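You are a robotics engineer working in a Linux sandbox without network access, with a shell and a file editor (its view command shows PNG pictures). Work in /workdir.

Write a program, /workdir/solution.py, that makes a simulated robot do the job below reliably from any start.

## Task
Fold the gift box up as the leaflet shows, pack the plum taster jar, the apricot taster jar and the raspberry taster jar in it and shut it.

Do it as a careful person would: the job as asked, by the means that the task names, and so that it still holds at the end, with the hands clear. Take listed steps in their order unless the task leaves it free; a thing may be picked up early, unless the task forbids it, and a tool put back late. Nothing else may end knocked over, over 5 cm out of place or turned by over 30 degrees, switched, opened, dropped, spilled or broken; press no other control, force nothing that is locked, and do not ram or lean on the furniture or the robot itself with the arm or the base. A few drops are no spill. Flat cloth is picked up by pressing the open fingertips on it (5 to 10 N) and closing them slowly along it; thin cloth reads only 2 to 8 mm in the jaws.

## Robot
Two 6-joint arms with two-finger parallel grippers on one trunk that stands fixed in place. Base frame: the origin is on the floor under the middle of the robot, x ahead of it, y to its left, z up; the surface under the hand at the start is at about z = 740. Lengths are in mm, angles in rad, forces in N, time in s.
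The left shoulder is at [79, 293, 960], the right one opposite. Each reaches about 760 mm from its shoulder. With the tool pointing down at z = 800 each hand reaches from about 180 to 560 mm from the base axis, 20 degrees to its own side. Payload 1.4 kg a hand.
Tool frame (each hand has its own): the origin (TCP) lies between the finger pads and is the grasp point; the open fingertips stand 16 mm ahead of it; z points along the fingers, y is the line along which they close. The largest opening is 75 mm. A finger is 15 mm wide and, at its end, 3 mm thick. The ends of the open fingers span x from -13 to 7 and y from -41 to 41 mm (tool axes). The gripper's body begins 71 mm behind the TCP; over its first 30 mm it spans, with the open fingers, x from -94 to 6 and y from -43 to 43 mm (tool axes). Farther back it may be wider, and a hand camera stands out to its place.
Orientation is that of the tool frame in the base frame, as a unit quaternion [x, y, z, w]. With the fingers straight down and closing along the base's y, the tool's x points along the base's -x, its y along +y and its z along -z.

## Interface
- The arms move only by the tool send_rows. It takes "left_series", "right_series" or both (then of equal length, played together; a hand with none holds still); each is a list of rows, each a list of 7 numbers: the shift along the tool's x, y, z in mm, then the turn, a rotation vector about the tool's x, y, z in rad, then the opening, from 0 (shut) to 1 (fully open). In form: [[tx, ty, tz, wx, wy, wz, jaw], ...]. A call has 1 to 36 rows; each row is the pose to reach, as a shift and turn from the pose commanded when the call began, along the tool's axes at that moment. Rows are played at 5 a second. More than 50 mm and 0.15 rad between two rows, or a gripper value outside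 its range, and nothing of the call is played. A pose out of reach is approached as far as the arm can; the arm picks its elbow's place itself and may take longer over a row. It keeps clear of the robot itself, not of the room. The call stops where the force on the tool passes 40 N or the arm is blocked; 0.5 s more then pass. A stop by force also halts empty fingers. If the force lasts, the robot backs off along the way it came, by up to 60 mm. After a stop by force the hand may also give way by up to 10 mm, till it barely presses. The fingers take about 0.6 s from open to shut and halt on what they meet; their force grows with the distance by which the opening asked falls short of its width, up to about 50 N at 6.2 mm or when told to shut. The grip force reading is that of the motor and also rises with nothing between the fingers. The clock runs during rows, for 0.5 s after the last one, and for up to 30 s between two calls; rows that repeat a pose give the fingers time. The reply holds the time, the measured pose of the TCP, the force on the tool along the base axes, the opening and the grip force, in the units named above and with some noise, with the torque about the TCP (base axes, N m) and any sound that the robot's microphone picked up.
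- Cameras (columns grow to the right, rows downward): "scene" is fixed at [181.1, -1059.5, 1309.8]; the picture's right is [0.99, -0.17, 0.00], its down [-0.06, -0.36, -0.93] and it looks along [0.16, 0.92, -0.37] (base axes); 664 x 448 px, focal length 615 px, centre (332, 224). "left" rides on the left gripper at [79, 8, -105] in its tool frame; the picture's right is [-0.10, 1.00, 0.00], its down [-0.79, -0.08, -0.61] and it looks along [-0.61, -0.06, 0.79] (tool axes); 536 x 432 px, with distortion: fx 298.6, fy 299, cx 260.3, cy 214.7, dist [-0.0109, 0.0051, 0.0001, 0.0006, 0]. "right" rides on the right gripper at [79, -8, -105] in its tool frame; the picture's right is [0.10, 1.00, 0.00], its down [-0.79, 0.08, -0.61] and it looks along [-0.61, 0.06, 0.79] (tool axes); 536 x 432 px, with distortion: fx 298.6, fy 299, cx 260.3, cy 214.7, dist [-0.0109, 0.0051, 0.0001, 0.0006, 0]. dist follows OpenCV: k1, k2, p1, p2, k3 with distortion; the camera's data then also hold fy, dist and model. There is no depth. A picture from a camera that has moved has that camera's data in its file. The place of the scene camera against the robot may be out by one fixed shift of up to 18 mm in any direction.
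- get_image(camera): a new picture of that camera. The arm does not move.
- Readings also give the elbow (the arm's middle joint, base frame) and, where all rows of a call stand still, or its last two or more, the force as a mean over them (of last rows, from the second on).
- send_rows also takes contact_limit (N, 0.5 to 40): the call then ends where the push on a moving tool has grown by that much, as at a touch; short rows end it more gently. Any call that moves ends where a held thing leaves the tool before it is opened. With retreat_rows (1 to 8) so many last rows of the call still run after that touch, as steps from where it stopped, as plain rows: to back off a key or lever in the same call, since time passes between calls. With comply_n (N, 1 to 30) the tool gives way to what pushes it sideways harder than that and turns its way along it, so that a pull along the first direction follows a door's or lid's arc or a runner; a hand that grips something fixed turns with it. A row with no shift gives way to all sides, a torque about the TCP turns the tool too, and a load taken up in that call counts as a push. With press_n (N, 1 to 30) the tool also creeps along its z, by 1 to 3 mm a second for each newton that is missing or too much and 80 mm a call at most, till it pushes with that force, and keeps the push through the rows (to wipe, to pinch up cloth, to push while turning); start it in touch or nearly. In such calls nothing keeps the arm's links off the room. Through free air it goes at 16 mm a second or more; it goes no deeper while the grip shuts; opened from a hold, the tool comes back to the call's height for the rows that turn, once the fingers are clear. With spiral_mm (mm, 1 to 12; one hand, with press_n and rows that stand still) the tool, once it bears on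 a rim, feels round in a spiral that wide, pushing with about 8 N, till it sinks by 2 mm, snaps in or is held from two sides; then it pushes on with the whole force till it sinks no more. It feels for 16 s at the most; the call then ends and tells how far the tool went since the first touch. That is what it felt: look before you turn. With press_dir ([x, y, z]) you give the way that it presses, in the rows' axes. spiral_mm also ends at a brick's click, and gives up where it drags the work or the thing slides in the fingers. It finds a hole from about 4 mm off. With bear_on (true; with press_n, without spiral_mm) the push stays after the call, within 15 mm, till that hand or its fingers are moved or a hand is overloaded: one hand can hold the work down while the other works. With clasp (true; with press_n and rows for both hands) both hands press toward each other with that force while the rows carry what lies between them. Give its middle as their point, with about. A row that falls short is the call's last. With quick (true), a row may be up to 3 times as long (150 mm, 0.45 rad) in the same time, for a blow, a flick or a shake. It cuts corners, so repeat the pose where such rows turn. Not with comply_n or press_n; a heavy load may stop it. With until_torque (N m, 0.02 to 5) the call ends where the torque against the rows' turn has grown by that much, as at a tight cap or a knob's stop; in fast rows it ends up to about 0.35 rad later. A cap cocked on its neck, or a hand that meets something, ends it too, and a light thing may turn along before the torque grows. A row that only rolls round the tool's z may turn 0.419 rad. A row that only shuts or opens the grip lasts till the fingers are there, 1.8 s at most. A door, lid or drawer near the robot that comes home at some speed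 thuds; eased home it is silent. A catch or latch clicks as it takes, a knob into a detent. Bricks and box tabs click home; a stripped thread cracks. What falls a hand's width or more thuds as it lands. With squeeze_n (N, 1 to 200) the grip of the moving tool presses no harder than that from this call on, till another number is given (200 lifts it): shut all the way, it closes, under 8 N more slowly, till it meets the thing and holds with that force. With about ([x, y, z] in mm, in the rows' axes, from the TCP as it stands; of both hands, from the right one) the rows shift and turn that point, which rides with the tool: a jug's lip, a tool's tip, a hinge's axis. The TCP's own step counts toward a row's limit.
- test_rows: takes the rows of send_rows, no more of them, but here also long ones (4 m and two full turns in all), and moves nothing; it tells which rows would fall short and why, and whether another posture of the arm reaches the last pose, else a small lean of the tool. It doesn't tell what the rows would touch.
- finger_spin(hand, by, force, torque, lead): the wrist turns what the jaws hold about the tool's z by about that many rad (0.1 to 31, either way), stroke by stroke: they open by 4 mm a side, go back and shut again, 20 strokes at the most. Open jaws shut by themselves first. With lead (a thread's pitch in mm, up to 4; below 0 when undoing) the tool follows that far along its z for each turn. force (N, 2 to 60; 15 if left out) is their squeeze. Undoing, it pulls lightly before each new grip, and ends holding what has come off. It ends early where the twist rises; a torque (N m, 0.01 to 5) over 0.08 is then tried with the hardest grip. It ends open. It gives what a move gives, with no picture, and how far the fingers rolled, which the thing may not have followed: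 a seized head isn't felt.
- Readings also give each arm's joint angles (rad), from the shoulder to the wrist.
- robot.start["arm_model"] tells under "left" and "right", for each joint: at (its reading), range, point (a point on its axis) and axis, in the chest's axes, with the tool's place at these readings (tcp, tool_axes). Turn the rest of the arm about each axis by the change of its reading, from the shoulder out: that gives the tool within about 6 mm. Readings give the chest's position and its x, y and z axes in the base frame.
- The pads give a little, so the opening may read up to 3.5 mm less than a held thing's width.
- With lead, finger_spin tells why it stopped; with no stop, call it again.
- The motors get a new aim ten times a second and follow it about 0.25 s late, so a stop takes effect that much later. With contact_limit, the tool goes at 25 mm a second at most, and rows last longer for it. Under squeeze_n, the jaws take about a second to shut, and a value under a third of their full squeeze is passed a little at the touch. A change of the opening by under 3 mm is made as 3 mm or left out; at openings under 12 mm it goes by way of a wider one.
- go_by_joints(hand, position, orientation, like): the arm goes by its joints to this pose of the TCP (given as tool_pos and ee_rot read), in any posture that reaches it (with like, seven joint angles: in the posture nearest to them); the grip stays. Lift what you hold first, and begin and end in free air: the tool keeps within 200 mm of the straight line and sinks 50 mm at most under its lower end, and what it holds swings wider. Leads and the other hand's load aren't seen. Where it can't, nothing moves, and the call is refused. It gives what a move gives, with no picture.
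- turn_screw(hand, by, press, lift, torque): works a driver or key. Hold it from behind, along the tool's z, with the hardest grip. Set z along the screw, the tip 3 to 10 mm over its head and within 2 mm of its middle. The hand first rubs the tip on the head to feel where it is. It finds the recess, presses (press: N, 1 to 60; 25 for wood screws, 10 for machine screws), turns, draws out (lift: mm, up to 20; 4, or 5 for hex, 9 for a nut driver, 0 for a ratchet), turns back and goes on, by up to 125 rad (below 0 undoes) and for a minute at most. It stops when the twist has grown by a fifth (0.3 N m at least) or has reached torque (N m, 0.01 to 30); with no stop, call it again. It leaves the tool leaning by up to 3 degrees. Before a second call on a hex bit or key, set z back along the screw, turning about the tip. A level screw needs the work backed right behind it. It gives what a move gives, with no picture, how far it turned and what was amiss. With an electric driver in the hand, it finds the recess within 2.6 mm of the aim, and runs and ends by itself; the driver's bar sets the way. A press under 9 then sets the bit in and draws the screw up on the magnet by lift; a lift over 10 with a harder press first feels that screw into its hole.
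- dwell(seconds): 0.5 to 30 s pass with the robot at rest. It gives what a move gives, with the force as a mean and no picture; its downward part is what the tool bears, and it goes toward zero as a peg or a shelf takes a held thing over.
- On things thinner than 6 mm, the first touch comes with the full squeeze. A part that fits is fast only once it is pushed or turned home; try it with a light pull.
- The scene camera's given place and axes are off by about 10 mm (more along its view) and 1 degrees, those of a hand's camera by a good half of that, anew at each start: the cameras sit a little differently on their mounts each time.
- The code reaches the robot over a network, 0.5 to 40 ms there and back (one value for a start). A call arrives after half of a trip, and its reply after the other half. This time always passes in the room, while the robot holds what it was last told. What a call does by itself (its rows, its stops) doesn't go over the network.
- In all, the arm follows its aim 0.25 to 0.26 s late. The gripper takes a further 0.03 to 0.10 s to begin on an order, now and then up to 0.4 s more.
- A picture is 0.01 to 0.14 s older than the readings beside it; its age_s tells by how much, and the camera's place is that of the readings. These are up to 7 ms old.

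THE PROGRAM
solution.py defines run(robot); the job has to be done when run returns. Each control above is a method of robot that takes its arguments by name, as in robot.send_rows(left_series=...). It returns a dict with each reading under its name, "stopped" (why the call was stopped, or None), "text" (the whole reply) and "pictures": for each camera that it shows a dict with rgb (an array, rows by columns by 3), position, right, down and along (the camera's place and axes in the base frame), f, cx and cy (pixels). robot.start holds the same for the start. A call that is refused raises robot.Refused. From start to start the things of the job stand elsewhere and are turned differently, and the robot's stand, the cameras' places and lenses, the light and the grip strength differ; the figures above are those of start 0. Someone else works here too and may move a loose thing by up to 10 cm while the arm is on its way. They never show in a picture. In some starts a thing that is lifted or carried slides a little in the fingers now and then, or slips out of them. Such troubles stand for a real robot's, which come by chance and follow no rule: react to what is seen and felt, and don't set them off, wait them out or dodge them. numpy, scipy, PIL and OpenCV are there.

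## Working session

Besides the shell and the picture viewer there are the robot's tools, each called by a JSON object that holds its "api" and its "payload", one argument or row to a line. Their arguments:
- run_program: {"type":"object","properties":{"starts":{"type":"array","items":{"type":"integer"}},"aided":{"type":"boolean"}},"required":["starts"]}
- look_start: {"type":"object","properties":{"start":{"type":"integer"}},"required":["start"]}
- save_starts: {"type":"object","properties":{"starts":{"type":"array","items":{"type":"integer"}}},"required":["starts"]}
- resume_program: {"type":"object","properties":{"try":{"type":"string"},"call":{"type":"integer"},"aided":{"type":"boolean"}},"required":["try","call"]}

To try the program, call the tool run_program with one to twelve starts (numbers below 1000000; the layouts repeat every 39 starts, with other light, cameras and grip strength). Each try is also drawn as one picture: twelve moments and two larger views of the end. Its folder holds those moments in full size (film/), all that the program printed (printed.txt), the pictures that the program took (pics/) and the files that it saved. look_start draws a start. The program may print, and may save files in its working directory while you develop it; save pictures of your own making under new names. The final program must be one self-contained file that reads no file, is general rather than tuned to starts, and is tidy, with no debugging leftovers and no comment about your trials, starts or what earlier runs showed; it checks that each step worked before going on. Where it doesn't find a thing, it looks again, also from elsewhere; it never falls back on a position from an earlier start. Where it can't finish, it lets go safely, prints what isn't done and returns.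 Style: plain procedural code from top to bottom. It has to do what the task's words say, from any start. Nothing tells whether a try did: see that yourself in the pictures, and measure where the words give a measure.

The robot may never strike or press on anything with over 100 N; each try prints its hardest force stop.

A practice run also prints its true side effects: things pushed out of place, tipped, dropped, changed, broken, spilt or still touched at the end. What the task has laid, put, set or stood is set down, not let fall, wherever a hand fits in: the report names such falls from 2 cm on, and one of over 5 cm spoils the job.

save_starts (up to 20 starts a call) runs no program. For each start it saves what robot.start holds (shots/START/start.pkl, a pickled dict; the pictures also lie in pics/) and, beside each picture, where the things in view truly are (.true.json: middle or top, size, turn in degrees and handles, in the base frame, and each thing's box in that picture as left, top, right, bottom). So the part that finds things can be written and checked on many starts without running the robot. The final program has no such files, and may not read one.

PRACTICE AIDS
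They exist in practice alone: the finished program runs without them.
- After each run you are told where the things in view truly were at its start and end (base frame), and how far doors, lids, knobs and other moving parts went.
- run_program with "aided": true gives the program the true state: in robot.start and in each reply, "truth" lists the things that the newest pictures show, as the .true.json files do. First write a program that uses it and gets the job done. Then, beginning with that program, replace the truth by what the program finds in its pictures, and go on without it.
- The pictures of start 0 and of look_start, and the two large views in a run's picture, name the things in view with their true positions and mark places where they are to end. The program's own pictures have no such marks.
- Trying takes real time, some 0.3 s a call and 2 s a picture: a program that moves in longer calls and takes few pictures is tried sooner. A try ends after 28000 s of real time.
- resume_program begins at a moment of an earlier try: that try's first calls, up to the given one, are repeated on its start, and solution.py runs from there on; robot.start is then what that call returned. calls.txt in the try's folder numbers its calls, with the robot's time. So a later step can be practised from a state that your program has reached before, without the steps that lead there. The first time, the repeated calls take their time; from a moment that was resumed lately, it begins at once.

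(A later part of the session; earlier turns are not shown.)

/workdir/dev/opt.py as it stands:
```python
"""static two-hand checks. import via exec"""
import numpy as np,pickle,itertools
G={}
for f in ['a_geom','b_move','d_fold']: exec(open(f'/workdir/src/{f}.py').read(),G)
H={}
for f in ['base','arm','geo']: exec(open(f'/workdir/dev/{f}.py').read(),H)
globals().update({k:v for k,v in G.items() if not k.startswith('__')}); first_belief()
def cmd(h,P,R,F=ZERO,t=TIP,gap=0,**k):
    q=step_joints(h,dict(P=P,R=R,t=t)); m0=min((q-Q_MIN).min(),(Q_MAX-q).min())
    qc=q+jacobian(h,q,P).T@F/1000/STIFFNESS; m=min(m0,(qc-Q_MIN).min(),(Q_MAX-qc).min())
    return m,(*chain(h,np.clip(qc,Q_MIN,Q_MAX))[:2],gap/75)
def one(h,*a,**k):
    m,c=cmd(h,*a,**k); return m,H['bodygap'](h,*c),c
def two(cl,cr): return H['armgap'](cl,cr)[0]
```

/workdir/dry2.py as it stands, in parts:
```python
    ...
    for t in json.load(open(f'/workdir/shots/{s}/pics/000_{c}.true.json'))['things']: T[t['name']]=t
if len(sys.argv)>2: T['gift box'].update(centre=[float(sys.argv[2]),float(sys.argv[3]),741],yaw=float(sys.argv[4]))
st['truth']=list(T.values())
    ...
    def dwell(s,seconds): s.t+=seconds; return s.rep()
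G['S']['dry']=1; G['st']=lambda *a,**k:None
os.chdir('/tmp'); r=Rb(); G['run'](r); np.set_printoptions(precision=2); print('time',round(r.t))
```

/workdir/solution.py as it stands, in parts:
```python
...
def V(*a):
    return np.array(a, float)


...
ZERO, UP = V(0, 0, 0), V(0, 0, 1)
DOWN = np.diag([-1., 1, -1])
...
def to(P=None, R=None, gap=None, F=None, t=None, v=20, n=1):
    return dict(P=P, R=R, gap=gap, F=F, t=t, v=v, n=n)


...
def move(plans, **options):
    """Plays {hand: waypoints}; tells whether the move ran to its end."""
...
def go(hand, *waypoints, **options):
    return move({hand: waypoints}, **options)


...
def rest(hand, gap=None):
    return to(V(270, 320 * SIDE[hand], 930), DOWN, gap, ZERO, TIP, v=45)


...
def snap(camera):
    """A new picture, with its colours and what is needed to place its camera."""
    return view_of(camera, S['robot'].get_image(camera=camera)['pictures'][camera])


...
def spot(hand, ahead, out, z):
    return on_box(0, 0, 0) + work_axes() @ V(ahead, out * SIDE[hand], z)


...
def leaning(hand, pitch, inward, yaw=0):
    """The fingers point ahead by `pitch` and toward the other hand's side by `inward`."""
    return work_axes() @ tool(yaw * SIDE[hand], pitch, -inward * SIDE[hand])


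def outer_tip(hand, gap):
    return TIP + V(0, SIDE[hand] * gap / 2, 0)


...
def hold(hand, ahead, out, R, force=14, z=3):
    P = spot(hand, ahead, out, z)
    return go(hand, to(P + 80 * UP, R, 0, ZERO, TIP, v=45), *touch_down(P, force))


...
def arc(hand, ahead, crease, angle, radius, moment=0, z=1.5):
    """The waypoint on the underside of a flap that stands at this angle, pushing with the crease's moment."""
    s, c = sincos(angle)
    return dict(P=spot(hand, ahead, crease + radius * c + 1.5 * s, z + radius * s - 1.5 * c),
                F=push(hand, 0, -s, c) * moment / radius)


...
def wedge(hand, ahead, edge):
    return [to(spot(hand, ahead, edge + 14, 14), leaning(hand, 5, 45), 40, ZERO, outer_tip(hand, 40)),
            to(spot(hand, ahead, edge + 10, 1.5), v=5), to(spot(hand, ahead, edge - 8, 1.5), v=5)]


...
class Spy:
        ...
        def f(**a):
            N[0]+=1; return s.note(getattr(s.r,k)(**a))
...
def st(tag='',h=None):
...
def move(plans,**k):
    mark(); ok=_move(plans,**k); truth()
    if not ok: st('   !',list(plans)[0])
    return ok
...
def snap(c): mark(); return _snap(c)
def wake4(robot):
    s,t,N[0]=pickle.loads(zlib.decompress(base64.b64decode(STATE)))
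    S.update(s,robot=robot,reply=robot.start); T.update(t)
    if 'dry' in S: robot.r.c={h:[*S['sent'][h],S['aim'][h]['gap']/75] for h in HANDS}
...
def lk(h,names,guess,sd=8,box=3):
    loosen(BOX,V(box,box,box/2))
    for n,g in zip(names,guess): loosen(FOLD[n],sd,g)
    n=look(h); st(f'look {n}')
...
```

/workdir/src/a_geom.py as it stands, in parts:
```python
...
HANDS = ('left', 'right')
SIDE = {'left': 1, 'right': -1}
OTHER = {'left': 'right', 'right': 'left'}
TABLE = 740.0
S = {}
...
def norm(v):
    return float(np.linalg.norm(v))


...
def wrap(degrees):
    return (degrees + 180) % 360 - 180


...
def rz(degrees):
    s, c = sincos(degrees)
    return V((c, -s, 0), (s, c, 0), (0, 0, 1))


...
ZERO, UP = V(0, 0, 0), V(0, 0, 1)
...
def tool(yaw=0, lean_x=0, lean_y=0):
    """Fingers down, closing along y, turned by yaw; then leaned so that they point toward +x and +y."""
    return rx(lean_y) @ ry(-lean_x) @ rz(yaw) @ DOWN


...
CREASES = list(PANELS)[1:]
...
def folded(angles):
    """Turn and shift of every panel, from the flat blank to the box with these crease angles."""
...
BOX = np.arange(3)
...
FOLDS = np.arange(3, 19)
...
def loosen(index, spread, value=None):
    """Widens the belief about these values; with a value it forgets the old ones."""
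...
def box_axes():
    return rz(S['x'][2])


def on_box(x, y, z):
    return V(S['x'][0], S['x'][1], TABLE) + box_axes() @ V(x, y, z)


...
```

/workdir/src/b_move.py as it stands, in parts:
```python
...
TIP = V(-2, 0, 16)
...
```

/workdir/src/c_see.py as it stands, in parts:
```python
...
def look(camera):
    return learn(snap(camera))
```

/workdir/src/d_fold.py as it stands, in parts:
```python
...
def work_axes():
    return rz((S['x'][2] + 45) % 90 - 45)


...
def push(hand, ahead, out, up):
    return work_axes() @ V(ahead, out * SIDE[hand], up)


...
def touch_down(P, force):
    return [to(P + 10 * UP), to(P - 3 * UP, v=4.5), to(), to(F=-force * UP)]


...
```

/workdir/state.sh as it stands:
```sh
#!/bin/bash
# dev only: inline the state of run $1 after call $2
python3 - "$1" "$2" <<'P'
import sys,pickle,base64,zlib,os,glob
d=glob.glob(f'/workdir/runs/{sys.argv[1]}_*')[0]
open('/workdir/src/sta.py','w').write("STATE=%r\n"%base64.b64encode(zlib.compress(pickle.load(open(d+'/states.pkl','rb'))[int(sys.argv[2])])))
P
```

```bash
cd /workdir && cat > dev/clr.py <<'E'
"""gripper vs box clearance. needs G (solution globals)"""
import numpy as np,cv2
def _cloud():
    F=[];Fp=[]
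    for z in list(np.arange(16.6,-20,-3))+list(np.arange(-24,-72,-6)):
        th=np.interp(-z,[-16.6,-13,-2,9.5,30,50,71],[3.4,5.6,7.7,10,19.1,27.5,27.5]); xs=np.interp(-z,[-16.6,-13,20.5,71],[-1,-6.2,-31.7,-70]); xe=np.interp(-z,[-16.6,-10],[4,7])
        for x in np.linspace(xs,xe,max(2,int((xe-xs)/5)+1)):
            for t in (0,th*np.interp(x,[xs,xe-8],[.35,1]) if xe-8>xs else th): F.append((x,t,z)); Fp.append('tip' if z>0 else 'fing')
    B=[];Bp=[]
    for x in np.linspace(-94,6,13):
        for y in np.linspace(-43,43,11):
            for z in (-71,-86,-101): B.append((x,y,z)); Bp.append('body')
    for z in np.arange(-110,-230,-12):
        for a in np.arange(0,6.28,.35): B.append((-44+34*np.cos(a),34*np.sin(a),z)); Bp.append('wrist')
    for x in np.arange(10,70,8): B.append((x,0,-110)); Bp.append('cam')
    for x in (-15,0,15):
        for y in (-20,0,20):
            for z in (-15,0,13): B.append((82+x,y,-110+z)); Bp.append('cam')
    return np.array(F),np.array(B),np.array([p+'+' for p in Fp]+[p+'-' for p in Fp]+Bp)
_F,_B,PARTS=_cloud()
def cloud(p,R,gap):
    a=_F+[0,gap/2,0]; return np.vstack([a,a*[1,-1,1],_B])@R.T+p
_SD={}
for _n,_o in G['OUTLINES'].items():
    _m=np.zeros((1200,1200),np.uint8); cv2.fillPoly(_m,[np.round(_o[:,:2]+600).astype(np.int32)],1); _SD[_n]=cv2.distanceTransform(1-_m,cv2.DIST_L2,5)
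def clear(P,R,gap,t,ang=None,lim=4):
    """{panel:(distance,part)} in base frame w/ current belief"""
    x=G['S']['x']; a=x[G['FOLDS']].copy()
    for k,v in (ang or {}).items():
        for i,n in enumerate(G['CREASES']):
            if n==k or n.split(' ',1)[-1]==k: a[i]=v
    c=G['in_box'](cloud(P-R@t,R,gap)); out={}
    for n,(M,s) in G['folded'](a).items():
        q=(c-s)@M; i=np.clip(np.round(q[:,:2]+600).astype(int),0,1199); e=_SD[n][i[:,1],i[:,0]]
        d=np.hypot(e,q[:,2]-1.5)-1.5; k=d.argmin()
        if d[k]<lim: out[n]=(round(float(d[k]),1),str(PARTS[k]))
    k=c[:,2].argmin()
    if c[k,2]<lim: out['table']=(round(float(c[k,2]),1),str(PARTS[k]))
    return out
def sh(n): return ''.join(w[0] for w in n.split()) if ' ' in n else n
def txt(o): return ' '.join(f"{sh(n)}:{p}{d:.0f}" for n,(d,p) in o.items())
def draw(items,ang=None,name='/tmp/a.png',k=1.3):
    """items: list of (P,R,gap,t[,ang]); views along box y, box x, and from above"""
    rows=[]
    for it in items:
        a=G['S']['x'][G['FOLDS']].copy()
        for kk,v in {**(ang or {}),**(it[4] if len(it)>4 else {})}.items():
            for i,n in enumerate(G['CREASES']):
                if n==kk or n.split(' ',1)[-1]==kk: a[i]=v
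        c=G['in_box'](cloud(it[0]-it[1]@it[3],it[1],it[2])); ims=[]
        for i,j,o in ((0,2,(200,300)),(1,2,(200,300)),(0,1,(200,190))):
            im=np.full((320,400,3),255,np.uint8); f=lambda P:np.round(np.c_[P[:,i]*k*.7+o[0],o[1]-P[:,j]*k*.7]).astype(np.int32)
            for n,(M,s) in G['folded'](a).items(): cv2.polylines(im,[f((G['OUTLINES'][n]+[0,0,1.5])@M.T+s)],False,(0,90,180),1,cv2.LINE_AA)
            for u in f(c): cv2.circle(im,tuple(u.tolist()),1,(40,40,40),-1)
            ims.append(im)
        rows.append(np.hstack(ims))
    cv2.imwrite(name,np.vstack(rows))
E
python3 - <<'E'
s=open('/workdir/dry2.py').read()
s=s.replace("G['S']['dry']=1;","""exec(open('/workdir/dev/clr.py').read())
_cm=G['commands']
def commands(hand,wps):
    seen={}
    for i,s_ in enumerate(G['steps'](G['S']['aim'][hand],[dict(w,v=min(w['v'],6)) for w in wps])):
        for n,v in clear(s_['P'],s_['R'],s_['gap'],s_['t'],lim=3).items():
            if n!='table' or v[1][:3]!='tip': seen.setdefault(n,set()).add(v[1])
    if seen and '-c' in sys.argv: print('  touch',[(f.name,f.lineno) for f in traceback.extract_stack() if f.filename=='solution.py' and f.name not in('run','move','go','<dictcomp>')][:2],hand[0],' '.join(sh(n)+':'+','.join(sorted(p)) for n,p in seen.items()))
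    return _cm(hand,wps)
G['commands']=commands
G['S']['dry']=1;""")
s=s.replace("if len(sys.argv)>2:","if len(sys.argv)>4:")
open('/workdir/dry2.py','w').write(s)
s=open('/workdir/dev/opt.py').read()
s+="\nexec(open('/workdir/dev/clr.py').read())\n"
open('/workdir/dev/opt.py','w').write(s)
E
cat > src/x4.py <<'E'
def job(robot):
    wake4(robot)
    F,B='right','left'
    move({F:[to(F=ZERO),to(spot(F,20,60,70),v=30),rest(F)],B:[rest(B)]})
    go(B,to(V(300,250,1010),v=45),to(spot(B,-40,20,250),leaning(B,26,8,30),0,v=45))
    hold(B,-20,8,leaning(B,26,8,30)); st('hold',B)
    x=45
    go(F,to(spot(F,x,130,70),leaning(F,5,45),40,ZERO,outer_tip(F,40),v=45),*wedge(F,x,108)); st('under',F)
    go(F,*[to(**arc(F,x,54,a,r,195),R=leaning(F,0,min(57,45+a/6)),gap=g,t=outer_tip(F,g)) for a,r in [(8,47),(16,45),(24,44),(32,43)]+[(a,42) for a in range(40,161,10)] for g in [max(20,40-a/4)]],to(n=3)); st('160',F); snap('scene')
    go(F,to(F=ZERO),*[to(**arc(F,x,54,a,42)) for a in range(140,59,-16)],to(spot(F,x,150,80),v=35)); lk(F,['front'],[75])
    move({B:[to(F=ZERO),to(spot(B,-40,0,120),v=30),to(spot(B,-40,20,250),v=40),to(V(270,320,1010),DOWN,v=45),rest(B)],F:[rest(F)]}); snap('scene'); st('end')
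E
./state.sh 031 67; ./mk2 d_fold dbg sta x4 && python3 dry2.py 10 -c
```

```text
  touch [('job', 735)] r base:tip+,tip- front:tip-
   !! [('job', 736), ('f', 644)] {'left lim': 0.04}  array([-0.2,  0.1,  1.6,  1.5, -0. ,  0.1])
  touch [('job', 737), ('hold', 592)] l tuck:body lid:body base:tip+
  touch [('job', 739)] r front:tip-
  touch [('job', 740)] r front:tip-Traceback (most recent call last):
  File "/workdir/dry2.py", line 58, in <module>
    os.chdir('/tmp'); r=Rb(); G['run'](r); np.set_printoptions(precision=2); print('time',round(r.t))
                              ~~~~~~~~^^^
  File "solution.py", line 690, in run
    try: job(Spy(robot))
         ~~~^^^^^^^^^^^^
  File "solution.py", line 741, in job
    go(F,to(F=ZERO),*[to(**arc(F,x,54,a,42)) for a in range(140,59,-16)],to(spot(F,x,150,80),v=35)); lk(F,['front'],[75])
                                                                                                     ^^
NameError: name 'lk' is not defined
```

```bash
cd /workdir && cat >> src/dbg.py <<'E'
E
sed -n '/^def lk/,/look {n}/p' src/x3.py >> src/dbg.py; sed -i '/^def lk/,/look {n}/d' src/x3.py; tail -5 src/dbg.py
sed -i 's/to(V(300,250,1010),v=45)/to(V(330,250,1000),tool(0,20),v=45)/; s/to(V(270,320,1010),DOWN,v=45)/to(V(330,280,1000),tool(0,20),v=45)/; s/leaning(B,26,8,30)/leaning(B,26,0,15)/g; s/spot(B,-40,20,250)/spot(B,-40,0,250)/g; s/hold(B,-20,8/hold(B,-20,15/' src/x4.py;  ./mk2 d_fold dbg sta x4 && python3 dry2.py 10 -c
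```

```text
    if 'dry' in S: robot.r.c={h:[*S['sent'][h],S['aim'][h]['gap']/75] for h in HANDS}
def lk(h,names,guess,sd=8,box=3):
    loosen(BOX,V(box,box,box/2))
    for n,g in zip(names,guess): loosen(FOLD[n],sd,g)
    n=look(h); st(f'look {n}')
  touch [('job', 739)] r base:tip+,tip- front:tip-
  touch [('job', 741), ('hold', 592)] l base:tip+,tip-
  touch [('job', 743)] r front:tip-
  touch [('job', 744)] r front:tip-
   !! [('job', 744), ('f', 644)] {'gap': 1.48} (10, 17)
   !! [('job', 745), ('f', 644)] {'gap': 6.52} (10, 17)
  touch [('job', 746)] l base:tip+
time 26
```

```bash
cd /workdir && sed -i 's/leaning(B,26,0,15)/leaning(B,26,4,30)/g; s/hold(B,-20,15/hold(B,-20,12/' src/x4.py;  ./mk2 d_fold dbg sta x4 && python3 dry2.py 10 -c
```

```text
  touch [('job', 739)] r base:tip+,tip- front:tip-
  touch [('job', 741), ('hold', 592)] l tuck:body lid:body base:tip+
  touch [('job', 743)] r front:tip-
  touch [('job', 744)] r front:tip-
  touch [('job', 746)] l base:tip+ lid:body tuck:body
time 26
```

```bash
cd /workdir && cat > /tmp/o.py <<'E'
exec(open('/workdir/dev/opt.py').read())
S['x'][:3]=390,-55,0
rng=np.random.default_rng(0)
def cost(v):
    ah,out,pi,inw,yaw,x,pp,pl,py=v; B,F='left','right'
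    R=leaning(B,pi,inw,yaw); m,bg,cb=one(B,spot(B,ah,out,0),R,F=-14*UP)
    c=[m*100,bg]
    for z in (0,40,80,120):
        o=clear(spot(B,ah,out,z+3),R,0,TIP,dict(back=74,tuck=18,front=141 if z==0 else 10),lim=99); c+=[d*1.5 for n,(d,p) in o.items() if n in('lid','tuck','back','front') or 'wing' in n]
    for a in (100,130,160):
        w=arc(F,x,54,a,42,195); m,bg,cf=one(F,w['P'],leaning(F,pp,pl,py),F=w['F'],t=outer_tip(F,20),gap=20); c+=[m*100,bg,two(cb,cf)*.7]
    return min(c)
lo=np.array([-60,-5,0,-20,-60,-60,-15,45,-30]);hi=np.array([70,35,30,20,60,60,25,62,30])
for tr in range(3):
    v=lo+(hi-lo)*rng.random(9); b=cost(v)
    for i in range(500):
        u=np.clip(v+(hi-lo)*rng.normal(size=9)*.15*(rng.random(9)<.4),lo,hi); c=cost(u)
        if c>b: v,b=u,c
    print(round(b,1),np.round(v))
E
time python3 /tmp/o.py
```

```text
23.2 [-60.  33.  13. -11.   9.  60. -12.  52.  15.]
6.1 [-58.  -2.   2.  16.  -4. -36.  -1.  62. -13.]
0.0 [ 33.  11.   0.  19. -59.  34.  17.  62.   6.]
real	0m8.026s
user	0m8.131s
sys	0m0.096s
```

```bash
cd /workdir && cat src/x1.py | head -40; sed -i 's/    return min(c)/    return min(c)-max(0,abs(ah-x)-45)*.5/; s/range(3)/range(6)/; s/range(500)/range(900)/' /tmp/o.py; python3 /tmp/o.py
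```

```text
def pad(gap,side): return TIP+V(0,side*gap/2,0)
def edge_lift(h,x,y0,L,d,top=35,a=9,N=24,f=17,lx=15):
    """crease at y0, flap extends L toward d*y"""
    g0=min(75,L+a+10); g1=L+a
    A=lambda z=3:on_box(x,y0-d*a,z)
    go(h,to(A(70),O(0,lx,-d*3),g0,ZERO,pad(g0,-d),v=45),to(A(25))); look(h)
    go(h,to(A(10),O(0,lx,-d*4.5)),to(A(),v=4),to(F=-N*UP)); st('down',h)
    go(h,to(A(),gap=0,t=pad(g1,-d),n=3),to(n=3),squeeze_n=f); st('shut',h)
    g=opening(h)-4; S['aim'][h]['gap']=g
    go(h,to(A(),O(0,lx,d*top))); st('rolled',h)
    go(h,to(gap=g+8,n=2),to(F=ZERO),to(A(60)),squeeze_n=200); go(h,to(A(120),O(0,lx+10,0),v=40)); st('free',h)
def hold(h,P,R,N=15):
    go(h,to(P+70*UP,R,0,ZERO,TIP,v=45),to(P+10*UP,v=20),to(P,v=5),to(F=-N*UP))
def arc(C,d,a,r,M=0):
    s,c=sincos(a); n=-s*d+c*UP
    return dict(P=on_box(*(C+r*(c*d+s*UP)-1.5*n)),F=box_axes()@n*M/r)
def job(robot):
    wake2(robot); calibrate()
    edge_lift('left',-25,-54,54.7,-1,lx=18)
    cheat(0); loosen(BOX,V(5,5,2)); look('left')
    hold('left',on_box(-25,15,3),O(0,10,-30)); st('hold','left')
    h='right'; C=V(35,-54,1.5); d=V(0,-1,0); g=24
    go(h,to(on_box(35,-125,60),O(0,0,45),g,ZERO,pad(g,-1),v=45),to(on_box(35,-122,15))); look(h)
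    go(h,to(on_box(35,-120,2),v=5),to(on_box(35,-103,2),v=5)); st('under',h)
    go(h,*[to(**arc(C,d,a,r,190)) for a,r in ((8,47),(16,45),(24,44),(32,43),(40,42),(50,42))]); st('50',h); snap('left')
    a0=50
    for a1 in (90,120,140,155,170):
        go(h,*[to(**arc(C,d,a,42,190)) for a in np.arange(a0+5,a1+1,5)[::-1][::2][::-1]]); st(f'{a1}',h)
        a0=int(a1*.6-25); go(h,to(F=ZERO),*[to(**arc(C,d,a,42)) for a in np.linspace(a1-10,a0,5)]); st('  back',h)
    snap('scene')
    go(h,to(on_box(35,-130,90)),rest(h)); go('left',to(F=ZERO),to(on_box(-25,15,120)),rest('left')); snap('scene'); st('end')
17.9 [ 43.  33.  14.  -8.   7.   1.  25.  62. -30.]
9.3 [ 22.   9.  30.   8.   2. -19.  -7.  59.  -7.]
3.8 [  8.   8.  20. -12.  42.  32. -15.  54.  30.]
8.1 [-38.  10.  24.  11.   2. -17. -15.  57. -30.]
11.8 [45. 23. 25. -1. -8.  3. 25. 62. 30.]
11.2 [-14.   4.  23.  13. -19.  29.  -9.  45.  30.]
```

```bash
cd /workdir && sed -i 's/abs(ah-x)-45/abs(ah-x)-65/; s/range(6)/range(5)/; s/    v=lo+(hi-lo)\*rng.random(9)/    v=np.array([[-40,30,13,-10,8,35,-12,52,15],[43,33,14,-8,7,-15,20,60,-20]][tr%2],float)/' /tmp/o.py; python3 /tmp/o.py
```

```text
17.5 [-32.  15.  25.   4. -24.  26.  -8.  52.  29.]
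21.0 [ 24.  33.  16.  -8.   7. -38.  25.  62. -18.]
17.7 [-24.  17.  28.   2. -20.  39.  -6.  56.  14.]
21.0 [ 43.  32.  16.  -8.   7. -19.  25.  62. -17.]
17.9 [-45.  33.  26. -10. -15.  21. -15.  59.  30.]
```

```bash
cd /workdir && sed -i 's/leaning(B,26,4,30)/leaning(B,16,-8,7)/g; s/hold(B,-20,12/hold(B,24,32/; s/    x=45/    x=-35/; s/R=leaning(F,0,min(57,45+a\/6))/R=leaning(F,min(25,5+a\/5),min(60,45+a\/6),max(-18,-a\/5))/; s/spot(B,-40,0,250)/spot(B,0,10,250)/g; s/spot(B,-40,20,250)/spot(B,0,10,250)/; s/spot(B,-40,0,120)/spot(B,20,20,120)/' src/x4.py;  ./mk2 d_fold dbg sta x4 && python3 dry2.py 10 -c
```

```text
  touch [('job', 739)] r base:tip+,tip- front:tip-
   !! [('job', 740), ('f', 644)] {'left lim': -0.0}  array([-0.8,  0.8,  0.6,  1.5,  0.3,  0.8])
  touch [('job', 741), ('hold', 592)] l base:tip+,tip-
   !! [('job', 741), ('hold', 592), ('f', 644)] {'left lim': -0.0}  array([-0.8,  1.1,  0.6,  1.5,  0.3,  0.8])
  touch [('job', 743)] r front:tip-
  touch [('job', 744)] r front:tip-
  touch [('job', 746)] l base:tip+,tip-
   !! [('job', 746), ('f', 644)] {'left lim': -0.0}  array([-0.8,  1. ,  0.6,  1.5,  0.3,  0.8])
time 28
```

```bash
cd /workdir && sed -i 's/to(spot(B,0,10,250),leaning(B,16,-8,7),0,v=45)/to(spot(B,0,10,235),leaning(B,32,0,7),0,v=45),to(spot(B,10,15,130),leaning(B,24,-6,7),v=45)/; s/to(spot(B,20,20,120),v=30),to(spot(B,0,10,250),v=40)/to(spot(B,10,15,130),leaning(B,24,-6,7),v=30),to(spot(B,0,10,235),leaning(B,32,0,7),v=40)/' src/x4.py;  ./mk2 d_fold dbg sta x4 && python3 dry2.py 10 -c
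```

```text
  touch [('job', 739)] r base:tip+,tip- front:tip-
  touch [('job', 741), ('hold', 592)] l base:tip+,tip-
  touch [('job', 743)] r front:tip-
  touch [('job', 744)] r front:tip-
  touch [('job', 746)] l base:tip+,tip-
time 26
```

{"api": "resume_program", "payload": {
  "try": "031_start10",
  "call": 67,
  "aided": true
}}

```text
start 10: the program ran to its end; ended at 154 s after 10 calls; force stops 0; side effects: none; picture: runs/032_start10/film.png
truly, at the start (base frame, mm): gift box middle [369.0, -13.0, 741.0], turned -93.0 degrees; plum taster jar middle [291.0, 211.0, 758.0], turned 40.0 degrees; gift box inside top [373.0, -13.0, 743.0], turned -93.0 degrees; apricot taster jar middle [475.0, 266.0, 758.0], turned 54.0 degrees; raspberry taster jar middle [398.0, -356.0, 758.0], turned 122.0 degrees; gift box right wall top middle [360.0, -169.0, 741.0], turned to 0.0 degrees (shut 90.0, open 0.0); gift box right inner wall middle [358.0, -199.0, 741.0], turned to 0.0 degrees (shut 90.0, open 0.0); gift box left inner wall middle [381.0, 174.0, 741.0], turned to 0.0 degrees (shut 90.0, open 0.0); gift box right outer wall middle [362.0, -138.0, 741.0], turned to -0.0 degrees (shut 90.0, open 0.0); gift box left wall top middle [379.0, 144.0, 741.0], turned to 0.0 degrees (shut 90.0, open 0.0); gift box left outer wall middle [377.0, 113.0, 741.0], turned to -0.0 degrees (shut 90.0, open 0.0); gift box right front ear middle [282.0, -126.0, 741.0], turned to -0.0 degrees (shut 90.0, open 0.0); gift box left front ear middle [297.0, 111.0, 741.0], turned to -0.0 degrees (shut 90.0, open 0.0); gift box right back ear middle [442.0, -136.0, 741.0], turned to 0.0 degrees (shut 90.0, open 0.0); gift box left back ear middle [457.0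, 101.0, 741.0], turned to 0.0 degrees (shut 90.0, open 0.0); gift box right lid wing middle [525.0, -129.0, 741.0], turned to 0.0 degrees (shut 90.0, open 0.0)
truly, at the end (base frame, mm): gift box middle [383.0, -38.0, 741.0], turned -16.0 degrees; gift box inside top [384.0, -34.0, 743.0], turned -16.0 degrees; raspberry taster jar middle [398.0, -356.0, 758.0], turned 122.0 degrees; gift box left lid wing middle [307.0, 88.0, 839.0], turned to 0.2 degrees (shut 90.0, open 0.0); gift box tuck flap middle [417.0, 85.0, 909.0], turned to 15.5 degrees (shut 90.0, open 0.0); gift box front wall middle [361.0, -115.0, 752.0], turned to 22.9 degrees (shut 90.0, open 0.0); gift box left front ear middle [248.0, -82.0, 752.0], turned to 0.1 degrees (shut 90.0, open 0.0); gift box lid middle [410.0, 59.0, 838.0], turned to -0.0 degrees (shut 90.0, open 0.0); gift box left back ear middle [286.0, 57.0, 765.0], turned to -0.8 degrees (shut 90.0, open 0.0); gift box right front ear middle [476.0, -145.0, 752.0], turned to 0.1 degrees (shut 90.0, open 0.0); gift box back wall middle [400.0, 25.0, 766.0], turned to 64.3 degrees (shut 90.0, open 0.0); gift box left inner wall middle [202.0, 12.0, 742.0], turned to 0.0 degrees (shut 90.0, open 0.0); gift box left wall top middle [232.0, 4.0, 742.0], turned to 0.0 degrees (shut 90.0, open 0.0); gift box left outer wall middle [261.0, -4.0, 742.0], turned to 0.5 degrees (shut 90.0, open 0.0); gift box right lid wing middle [513.0, 30.0, 839.0], turned to 0.2 degrees (shut 90.0, open 0.0); gift box right outer wall middle [504.0, -72.0, 742.0], turned to 0.4 degrees (shut 90.0, open 0.0)
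truly, parts that move: gift box right wall top turns from 90 (shut) to 0 (open) degrees: 0 at the start, 0 to 0.7 on the way, 0.6 at the end; gift box right inner wall turns from 90 (shut) to 0 (open) degrees: 0 at the start, 0 to 0 on the way, -0 at the end; gift box left inner wall turns from 90 (shut) to 0 (open) degrees: 0 at the start, 0 to 0 on the way, 0 at the end; gift box right outer wall turns from 90 (shut) to 0 (open) degrees: -0 at the start, -0 to 0.6 on the way, 0.4 at the end; gift box left wall top turns from 90 (shut) to 0 (open) degrees: 0 at the start, 0 to 0 on the way, 0 at the end; gift box left outer wall turns from 90 (shut) to 0 (open) degrees: -0 at the start, -0 to 0.5 on the way, 0.5 at the end; gift box right front ear turns from 90 (shut) to 0 (open) degrees: -0 at the start, -0 to 0.1 on the way, 0.1 at the end; gift box left front ear turns from 90 (shut) to 0 (open) degrees: -0 at the start, -0 to 0.1 on the way, 0.1 at the end
#70 hold tip[21.4 31.3  0.7] err[-2.6 -0.7  0.7] rot[-0.2  0.9 -0.1] op0.0 box[387. -59.  -5.] t0 de[1.3 0.7 0.9] front=11 back=70 tuck?16(10)
#71 under tip[ -36.8 -100.5    1.2] err[-1.8 -0.5 -0.3] rot[-0.1  0.3  0.4] op40.0 box[387. -59.  -5.] t0 de[1.3 0.7 0.9] front=11 back=70 tuck?16(10)
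#72 160 tip[-51.8 -29.6   2.8] err[-16.8 -14.6 -14.4] rot[-2.1  5.8 -1.2] op20.1 box[383. -38. -16.] t0 de[  5.3 -20.3  11.9] front=44(10) back=66(70) tuck?16(10)
#75 look 46 box[383. -38. -16.] t0 de[  9.1 -24.1   9.8] front=23(53) back=64(69) tuck?16(10)
#77 end box[383. -38. -16.] t0 de[  9.1 -24.1   9.8] front=23(53) back=64(69) tuck=16(10)
```

```bash
cd /workdir && sed -i 's/F=-14\*UP/F=-23*UP/; s/hi=np.array(\[70,35/hi=np.array([70,12/; s/range(5)/range(8)/; s/    v=np.array(\[\[-40.*float)/    v=np.clip(np.array([[-30,10,23,4,-20,35,-8,52,25],[43,10,14,8,7,-15,20,60,-20],[-30,5,23,13,-19,29,-9,45,30],[-30,5,26,8,30,30,0,57,0]][tr%4],float),lo,hi)/' /tmp/o.py; python3 /tmp/o.py
```

```text
17.7 [-39.  12.  16.   6. -21.  26.  -8.  54.  30.]
17.9 [ 46.  12.   5.   6. -15. -15.  22.  62.  19.]
14.2 [-29.   7.  21.  10. -21.  18. -15.  48.  24.]
15.5 [-16.   9.  20.   8. -17.  48.   3.  53.  24.]
17.1 [-34.  12.  17.   6. -19.  29. -15.  57.  21.]
18.8 [  7.  12.   1.   5. -15. -47.  25.  51. -17.]
15.5 [-38.   9.  18.   8. -19.  23. -10.  45.  26.]
12.5 [ -4.   5.  19.  12. -15.  60.   1.  59. -19.]
```

```bash
cd /workdir && cat > src/x4.py <<'E'
def job(robot):
    wake4(robot)
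    F,B='right','left'
    move({F:[to(F=ZERO),to(spot(F,20,60,70),v=30),rest(F)],B:[rest(B)]})
    go(B,to(V(330,250,1000),tool(0,20),v=45),to(spot(B,-30,0,235),leaning(B,32,0,-10),0,v=45),to(spot(B,-39,0,130),leaning(B,22,6,-21),v=45))
    hold(B,-39,9,leaning(B,16,6,-21),23); st('hold',B)
    x=26
    go(F,to(spot(F,x,130,70),leaning(F,5,45),40,ZERO,outer_tip(F,40),v=45),*wedge(F,x,108)); st('under',F)
    W=lambda a,r,M:to(**arc(F,x,54,a,r,M),R=leaning(F,max(-8,5-a/8),min(54,45+a/8),min(30,a/4)),gap=max(20,40-a/4),t=outer_tip(F,max(20,40-a/4)))
    go(F,*[W(a,r,195) for a,r in [(8,47),(16,45),(24,44),(32,43)]+[(a,42) for a in range(40,91,10)]]); st('90',F)
    go(F,*[W(a,42,195) for a in range(100,161,10)],to(n=3)); st('160',F); snap('scene')
    go(F,to(F=ZERO),*[W(a,42,0) for a in range(140,59,-16)],to(spot(F,x,150,80),v=35)); lk(F,['front'],[75])
    move({B:[to(F=ZERO),to(spot(B,-39,0,130),leaning(B,22,6,-21),v=30),to(spot(B,-30,0,235),leaning(B,32,0,-10),v=40),to(V(330,280,1000),tool(0,20),v=45),rest(B)],F:[rest(F)]}); snap('scene'); st('end')
E
./mk2 d_fold dbg sta x4 && python3 dry2.py 10 -c
```

```text
  touch [('job', 739)] r base:tip+,tip- front:tip-
  touch [('job', 741), ('hold', 592)] l base:tip-
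  touch [('job', 743)] r front:tip-
  touch [('job', 745)] r front:tip-
   !! [('job', 745), ('f', 644)] {'gap': 13.84} (5, 17)
  touch [('job', 746)] r table:body
  touch [('job', 747)] r table:body
  touch [('job', 748)] l base:tip-
time 28
```

{"api": "resume_program", "payload": {
  "try": "031_start10",
  "call": 67,
  "aided": true
}}

```text
start 10: the program ran to its end; ended at 156 s after 11 calls; force stops 0; side effects: none; picture: runs/033_start10/film.png
truly, at the start (base frame, mm): gift box middle [369.0, -13.0, 741.0], turned -93.0 degrees; plum taster jar middle [291.0, 211.0, 758.0], turned 40.0 degrees; gift box inside top [373.0, -13.0, 743.0], turned -93.0 degrees; apricot taster jar middle [475.0, 266.0, 758.0], turned 54.0 degrees; raspberry taster jar middle [398.0, -356.0, 758.0], turned 122.0 degrees; gift box right wall top middle [360.0, -169.0, 741.0], turned to 0.0 degrees (shut 90.0, open 0.0); gift box right inner wall middle [358.0, -199.0, 741.0], turned to 0.0 degrees (shut 90.0, open 0.0); gift box left inner wall middle [381.0, 174.0, 741.0], turned to 0.0 degrees (shut 90.0, open 0.0); gift box right outer wall middle [362.0, -138.0, 741.0], turned to -0.0 degrees (shut 90.0, open 0.0); gift box left wall top middle [379.0, 144.0, 741.0], turned to 0.0 degrees (shut 90.0, open 0.0); gift box left outer wall middle [377.0, 113.0, 741.0], turned to -0.0 degrees (shut 90.0, open 0.0); gift box right front ear middle [282.0, -126.0, 741.0], turned to -0.0 degrees (shut 90.0, open 0.0); gift box left front ear middle [297.0, 111.0, 741.0], turned to -0.0 degrees (shut 90.0, open 0.0); gift box right back ear middle [442.0, -136.0, 741.0], turned to 0.0 degrees (shut 90.0, open 0.0); gift box left back ear middle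 [457.0, 101.0, 741.0], turned to 0.0 degrees (shut 90.0, open 0.0); gift box right lid wing middle [525.0, -129.0, 741.0], turned to 0.0 degrees (shut 90.0, open 0.0)
truly, at the end (base frame, mm): gift box middle [387.0, -59.0, 741.0], turned -4.0 degrees; gift box inside top [388.0, -55.0, 743.0], turned -4.0 degrees; raspberry taster jar middle [398.0, -356.0, 758.0], turned 122.0 degrees; gift box left front ear middle [265.0, -111.0, 767.0], turned to -0.7 degrees (shut 90.0, open 0.0); gift box front wall middle [383.0, -120.0, 768.0], turned to 73.7 degrees (shut 90.0, open 0.0); gift box left lid wing middle [288.0, 41.0, 843.0], turned to 0.2 degrees (shut 90.0, open 0.0); gift box tuck flap middle [396.0, 53.0, 915.0], turned to 15.5 degrees (shut 90.0, open 0.0); gift box lid middle [394.0, 33.0, 842.0], turned to 0.4 degrees (shut 90.0, open 0.0); gift box left outer wall middle [262.0, -49.0, 742.0], turned to 0.0 degrees (shut 90.0, open 0.0); gift box left wall top middle [231.0, -47.0, 742.0], turned to 0.0 degrees (shut 90.0, open 0.0); gift box right front ear middle [501.0, -129.0, 767.0], turned to -0.7 degrees (shut 90.0, open 0.0); gift box left back ear middle [274.0, 14.0, 766.0], turned to -0.8 degrees (shut 90.0, open 0.0); gift box left inner wall middle [201.0, -44.0, 742.0], turned to 0.0 degrees (shut 90.0, open 0.0); gift box back wall middle [392.0, 5.0, 767.0], turned to 69.3 degrees (shut 90.0, open 0.0); gift box right lid wing middle [501.0, 25.0, 843.0], turned to 0.2 degrees (shut 90.0, open 0.0); gift box right outer wall middle [513.0, -68.0, 742.0], turned to 0.0 degrees (shut 90.0, open 0.0)
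truly, parts that move: gift box right wall top turns from 90 (shut) to 0 (open) degrees: 0 at the start, 0 to 0.6 on the way, 0.6 at the end; gift box right inner wall turns from 90 (shut) to 0 (open) degrees: 0 at the start, 0 to 0 on the way, -0 at the end; gift box left inner wall turns from 90 (shut) to 0 (open) degrees: 0 at the start, 0 to 0 on the way, 0 at the end; gift box right outer wall turns from 90 (shut) to 0 (open) degrees: -0 at the start, -0 to 0.2 on the way, 0 at the end; gift box left wall top turns from 90 (shut) to 0 (open) degrees: 0 at the start, 0 to 0 on the way, 0 at the end; gift box left outer wall turns from 90 (shut) to 0 (open) degrees: -0 at the start, -0 to 0.1 on the way, 0 at the end; gift box right front ear turns from 90 (shut) to 0 (open) degrees: -0 at the start, -8 to 0.1 on the way, -0.7 at the end; gift box left front ear turns from 90 (shut) to 0 (open) degrees: -0 at the start, -8 to 0.1 on the way, -0.7 at the end
#70 hold tip[-45.8  12.7  -3.9] err[-6.8  3.7 -3.9] rot[ 0.7  1.6 -0.2] op0.0 box[387. -59.  -5.] t0 de[1.3 0.7 0.9] front=11 back=70 tuck=16(10)
#71 under tip[  24.9 -100.5    2.7] err[-1.1 -0.5  1.2] rot[-0.1  0.2  0.1] op40.0 box[387. -59.  -5.] t0 de[1.3 0.7 0.9] front=11 back=70 tuck?16(10)
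#72 90 tip[ 26.2 -57.6  41.2] err[ 0.2 -2.1 -2.3] rot[-1.5 -0.6  0.5] op20.2 box[387. -59.  -4.] t0 de[ 1.3  0.7 -0.1] front=82(10) back=69 tuck?16(10)
#73 160 tip[ 25.6 -20.9  26.1] err[-0.4 -5.9  8.8] rot[ 0.   1.9 -0.9] op18.9 box[387. -59.  -4.] t0 de[ 1.3  0.7 -0.1] front=139(10) back=69 tuck?16(10) lfe=-8(0) rfe=-8(0)
#76 look 113 box[387. -59.  -4.] t0 de[ 0.2  1.7 -0.9] front=74 back=69 tuck=16(10)
#78 end box[387. -59.  -4.] t0 de[ 0.2  1.7 -0.9] front=74 back=69 tuck=16(10)
```

```bash
cd /workdir
cat > src/x5.py <<'E'
def drag(hand,grip,yaw,goal,pitches,N=15):
    start=S['x'][:3].copy(); way=[]
    n=int(max(abs(goal[2]-start[2])/6,norm(goal[:2]-start[:2])/15))+1
    for u in np.linspace(0,1,n+1):
        b=start+(goal-start)*u
        way.append((V(b[0],b[1],TABLE+3)+rz(b[2])@V(*grip,0),rz(b[2]+yaw)@tool(0,pitches[0]+(pitches[1]-pitches[0])*u)))
    go(hand,to(way[0][0]+80*UP,way[0][1],70,ZERO,TIP,v=45),*touch_down(way[0][0],N)); st('down',hand)
    W=[]
    for (P0,R0),(P,R) in zip(way,way[1:]):
        d=P-P0; f=d/np.hypot(norm(d),60*np.radians(goal[2]-start[2])/n)*.35*N
        W.append(to(P-3*UP,R,F=f-N*UP))
    go(hand,*W[:n//2]); st('half',hand)
    go(hand,*W[n//2:],to(n=2)); st('end',hand)
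    go(hand,to(F=ZERO),to(way[-1][0]+80*UP)); loosen(BOX,V(15,15,6),goal)
def job(robot):
    wake4(robot)
    drag('right',(128,0),0,V(390,0,-90),(15,0)); n=look('right'); st(f'look {n}')
    go('right',rest('right')); n=look('right'); st(f'look {n}'); n=look('scene'); st(f'look {n}')
E
./state.sh 033 78; ./mk2 d_fold dbg sta x5 && python3 dry2.py 10 -c
```

```text
  touch [('job', 752), ('drag', 742)] r ro:tip+
  touch [('job', 752), ('drag', 747)] r ro:tip+ front:fing- rfe:fing-,tip-
  touch [('job', 752), ('drag', 748)] r ro:tip+ rfe:fing+,tip+ base:tip+ front:fing+,tip+
   !! [('job', 752), ('drag', 748), ('f', 644)] {'right lim': 0.1}  array([ 0.4,  0.6,  2.1,  0.6,  0. , -2. ])
  touch [('job', 752), ('drag', 749)] r front:fing+,tip+,tip-
   !! [('job', 752), ('drag', 749), ('f', 644)] {'right lim': 0.08}  array([ 0.4,  0.6,  2.1,  0.4, -0. , -2. ])
time 15
```

{"api": "resume_program", "payload": {
  "try": "033_start10",
  "call": 78,
  "aided": true
}}

```text
start 10: the program ran to its end; ended at 171 s after 8 calls; force stops 0; side effects: none; picture: runs/034_start10/film.png
truly, at the start (base frame, mm): gift box middle [369.0, -13.0, 741.0], turned -93.0 degrees; plum taster jar middle [291.0, 211.0, 758.0], turned 40.0 degrees; gift box inside top [373.0, -13.0, 743.0], turned -93.0 degrees; apricot taster jar middle [475.0, 266.0, 758.0], turned 54.0 degrees; raspberry taster jar middle [398.0, -356.0, 758.0], turned 122.0 degrees; gift box right wall top middle [360.0, -169.0, 741.0], turned to 0.0 degrees (shut 90.0, open 0.0); gift box right inner wall middle [358.0, -199.0, 741.0], turned to 0.0 degrees (shut 90.0, open 0.0); gift box left inner wall middle [381.0, 174.0, 741.0], turned to 0.0 degrees (shut 90.0, open 0.0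); gift box right outer wall middle [362.0, -138.0, 741.0], turned to -0.0 degrees (shut 90.0, open 0.0); gift box left wall top middle [379.0, 144.0, 741.0], turned to 0.0 degrees (shut 90.0, open 0.0); gift box left outer wall middle [377.0, 113.0, 741.0], turned to -0.0 degrees (shut 90.0, open 0.0); gift box right front ear middle [282.0, -126.0, 741.0], turned to -0.0 degrees (shut 90.0, open 0.0); gift box left front ear middle [297.0, 111.0, 741.0], turned to -0.0 degrees (shut 90.0, open 0.0); gift box right back ear middle [442.0, -136.0, 741.0], turned to 0.0 degrees (shut 90.0, open 0.0); gift box left back ear middle [457.0, 101.0, 741.0], turned to 0.0 degrees (shut 90.0, open 0.0); gift box right lid wing middle [525.0, -129.0, 741.0], turned to 0.0 degrees (shut 90.0, open 0.0)
truly, at the end (base frame, mm): gift box middle [356.0, -8.0, 742.0], turned -69.0 degrees; plum taster jar middle [340.0, 496.0, 758.0], turned 40.0 degrees; gift box inside top [360.0, -7.0, 743.0], turned -69.0 degrees; apricot taster jar middle [341.0, 400.0, 758.0], turned 54.0 degrees; raspberry taster jar middle [398.0, -356.0, 758.0], turned 122.0 degrees; gift box left inner wall middle [289.0, 167.0, 742.0], turned to 0.0 degrees (shut 90.0, open 0.0); gift box right front ear middle [338.0, -142.0, 765.0], turned to -1.4 degrees (shut 90.0, open 0.0); gift box left lid wing middle [418.0, 130.0, 836.0], turned to 0.2 degrees (shut 90.0, open 0.0); gift box left wall top middle [300.0, 138.0, 742.0], turned to 0.0 degrees (shut 90.0, open 0.0); gift box left back ear middle [377.0, 126.0, 764.0], turned to -0.8 degrees (shut 90.0, open 0.0); gift box right inner wall middle [423.0, -183.0, 742.0], turned to -0.0 degrees (shut 90.0, open 0.0); gift box left outer wall middle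 [311.0, 109.0, 742.0], turned to 0.0 degrees (shut 90.0, open 0.0); gift box left front ear middle [254.0, 79.0, 766.0], turned to -0.7 degrees (shut 90.0, open 0.0); gift box right wall top middle [412.0, -155.0, 742.0], turned to 0.7 degrees (shut 90.0, open 0.0); gift box right outer wall middle [401.0, -126.0, 741.0], turned to -0.0 degrees (shut 90.0, open 0.0); gift box front wall middle [296.0, -31.0, 767.0], turned to 67.3 degrees (shut 90.0, open 0.0)
truly, parts that move: gift box right wall top turns from 90 (shut) to 0 (open) degrees: 0 at the start, 0 to 0.7 on the way, 0.7 at the end; gift box right inner wall turns from 90 (shut) to 0 (open) degrees: 0 at the start, 0 to 0 on the way, -0 at the end; gift box left inner wall turns from 90 (shut) to 0 (open) degrees: 0 at the start, 0 to 0 on the way, 0 at the end; gift box right outer wall turns from 90 (shut) to 0 (open) degrees: -0 at the start, -0.1 to 0.2 on the way, -0 at the end; gift box left wall top turns from 90 (shut) to 0 (open) degrees: 0 at the start, 0 to 0 on the way, 0 at the end; gift box left outer wall turns from 90 (shut) to 0 (open) degrees: -0 at the start, -0 to 0.1 on the way, 0 at the end; gift box right front ear turns from 90 (shut) to 0 (open) degrees: -0 at the start, -8 to 0.1 on the way, -1.4 at the end; gift box left front ear turns from 90 (shut) to 0 (open) degrees: -0 at the start, -8 to 0.1 on the way, -0.7 at the end
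#79 down tip[124.8  -0.1  -1.2] err[-3.2 -0.1 -1.2] rot[ 0.2  0.3 -0. ] op70.0 box[387. -59.  -4.] t0 de[ 0.2  1.7 -0.9] front=74 back=69 tuck=16(10)
#80 half tip[ 90.9 -60.1  -2.8] err[-6.5 -5.  -2.8] rot[-0.3  1.6  0.4] op70.0 box[370. -50. -31.] t0 de[17.2 -7.3 26.1] front=73 back=64(69) tuck=16(10)
#81 end tip[ -1.1 -69.7  -2.9] err[-9.9  0.5 -2.9] rot[0.5 1.7 0.9] op70.4 box[357.  -8. -69.] t0 de[ 30.2 -49.3  64.1] front=68(76) back=60(69) tuck=16(10) rfe=-3(0)
#83 look 14 box[356.  -8. -69.] t0 de[ 38.1   9.7 -21.8] front=67(60) back=60(67) lid=-0(5) tuck=16(10)
#85 look 13 box[356.  -8. -69.] t0 de[ 41.3  10.2 -21.9] front=67(55) back?60(69) tuck=16(10)
#86 look 27 box[356.  -8. -69.] t0 de[ 39.9  10.3 -21.1] front=67(55) back?60(69) tuck?16(10)
```

```bash
cd /workdir
cat > src/x5.py <<'E'
def face(name, x, y, z, angle, force=0):
    angles = S['x'][FOLDS]
    angles[CREASES.index(name)] = angle
    R, t = folded(angles)[name]
    return dict(P=on_box(*(R @ V(x, y, z) + t)), F=box_axes() @ R[:, 2] * force)

def turn_box(B,goal):
    s=SIDE[B]; start=S['x'][:3].copy()
    grip=V(-40*s,-63,28)
    R=leaning(B,18,0)
    go(B,to(V(330,250*s,1000),tool(0,20),v=45),to(spot(B,-40,-30,235),leaning(B,35,0),50,v=45),to(on_box(*grip)+60*UP,R,v=45),to(on_box(*grip)),to())
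    go(B,to(gap=0,n=4),squeeze_n=20); st('shut',B)
    grip[1]=-56
    n=14; W=[]
    for u in np.arange(1,n+1)/n:
        b=start+V(*(goal-start)[:2],wrap(goal[2]-start[2]))*u
        W.append(to(V(b[0],b[1],TABLE+2)+rz(b[2])@grip,rz(b[2]-start[2])@leaning(B,18*(1-u),0)))
    go(B,*W,to(n=2)); st('turned',B)
    go(B,to(gap=50,n=3),to(S['aim'][B]['P']+70*UP),squeeze_n=200); loosen(BOX,V(6,6,3),goal)

def ear(hand,which):
    s=SIDE[hand]; name=f'{hand} {which} ear'; d=1 if which=='back' else -1
    R=work_axes()@tool(-90*s,0,-55*s)
    W=lambda a,f:to(**face(name,-s*133,d*78,-6,a,f))
    P=face(name,-s*133,d*78,-22,0)['P']
    go(hand,to(P+push(hand,0,60,50),R,0,ZERO,TIP,v=45),to(P)); st('by',hand)
    go(hand,*[W(a,1.3) for a in range(0,156,15)],to(n=2)); st('150',hand)
    go(hand,*[W(a,0) for a in range(130,49,-20)],to(spot(hand,0,190,80),v=35)); lk(hand,[name],[75])

def job(robot):
    wake4(robot)
    turn_box('left',V(390,0,-90)); lk('left',['front'],[74],4); go('left',rest('left')); lk('left',[],[]); lk('right',[],[])
    for h in HANDS:
        o=OTHER[h]
        hold(o,0,45,leaning(o,5,15),15); st('hold',o)
        ear(h,'front'); ear(h,'back')
        move({o:[to(F=ZERO),to(spot(o,-10,50,130),v=30),rest(o)],h:[rest(h)]}); snap('scene')
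E
./mk2 d_fold dbg sta x5 && python3 dry2.py 10 -c
```

```text
  touch [('job', 767), ('turn_box', 747)] l front:fing-,tip+
  touch [('job', 767), ('turn_box', 753)] l front:fing-,tip- lw:cam,fing- back:fing+,fing-,tip+,tip- lid:body,fing+,fing- tuck:cam
  touch [('job', 767), ('turn_box', 754)] l back:fing+,fing- lid:body,fing+,fing-,tip- tuck:body,cam,fing+ lw:fing-,tip-
  touch [('job', 770), ('hold', 592)] r rw:body lid:body base:tip+,tip-
  touch [('job', 771), ('ear', 761)] l table:cam
  touch [('job', 771), ('ear', 762)] l lfe:fing+,tip+,tip-
  touch [('job', 771), ('ear', 761)] l table:cam
  touch [('job', 771), ('ear', 762)] l table:cam lbe:fing-,tip+,tip-
  touch [('job', 772)] r base:tip+,tip- lid:body rw:body
  touch [('job', 770), ('hold', 592)] l lw:body lid:body base:tip+
  touch [('job', 771), ('ear', 761)] r table:cam
  touch [('job', 771), ('ear', 762)] r rfe:fing-,tip+,tip-
  touch [('job', 771), ('ear', 761)] r table:cam
  touch [('job', 771), ('ear', 762)] r table:cam rbe:fing+,tip+,tip-
  touch [('job', 772)] l base:tip+ lid:body lw:body
time 64
```

```bash
cd /workdir && sed -i 's/tool(-90\*s,0,-55\*s)/tool(-90*s,0,-49*s)/; s/hold(o,0,45,leaning(o,5,15),15)/hold(o,-8,50,leaning(o,22,10),15)/; s/d\*78/d*80/g' src/x5.py && ./mk2 d_fold dbg sta x5 && python3 dry2.py 10 -c
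```

```text
  touch [('job', 767), ('turn_box', 747)] l front:fing-,tip+
  touch [('job', 767), ('turn_box', 753)] l front:fing-,tip- lw:cam,fing- back:fing+,fing-,tip+,tip- lid:body,fing+,fing- tuck:cam
  touch [('job', 767), ('turn_box', 754)] l back:fing+,fing- lid:body,fing+,fing-,tip- tuck:body,cam,fing+ lw:fing-,tip-
  touch [('job', 770), ('hold', 592)] r base:tip+,tip-
  touch [('job', 771), ('ear', 762)] l lfe:fing+,tip+,tip-
  touch [('job', 771), ('ear', 762)] l lbe:fing-,tip+,tip- lw:body
  touch [('job', 772)] r base:tip+,tip-
  touch [('job', 770), ('hold', 592)] l base:tip+
  touch [('job', 771), ('ear', 762)] r rfe:fing-,tip+,tip-
  touch [('job', 771), ('ear', 762)] r rbe:fing+,tip+,tip- rw:body
  touch [('job', 772)] l base:tip+
time 64
```

```bash
cd /workdir && sed -i 's/tool(-90\*s,0,-49\*s)/tool(-90*s,10*(d>0),-49*s)/' src/x5.py && ./mk2 d_fold dbg sta x5 && python3 dry2.py 10 -c | tail -9
```

```text
  touch [('job', 770), ('hold', 592)] r base:tip+,tip-
  touch [('job', 771), ('ear', 762)] l lfe:fing+,tip+,tip-
  touch [('job', 771), ('ear', 762)] l lbe:fing+,fing-,tip+,tip-
  touch [('job', 772)] r base:tip+,tip-
  touch [('job', 770), ('hold', 592)] l base:tip+
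  touch [('job', 771), ('ear', 762)] r rfe:fing-,tip+,tip-
  touch [('job', 771), ('ear', 762)] r rbe:fing+,tip+,tip-
  touch [('job', 772)] l base:tip+
time 64
```

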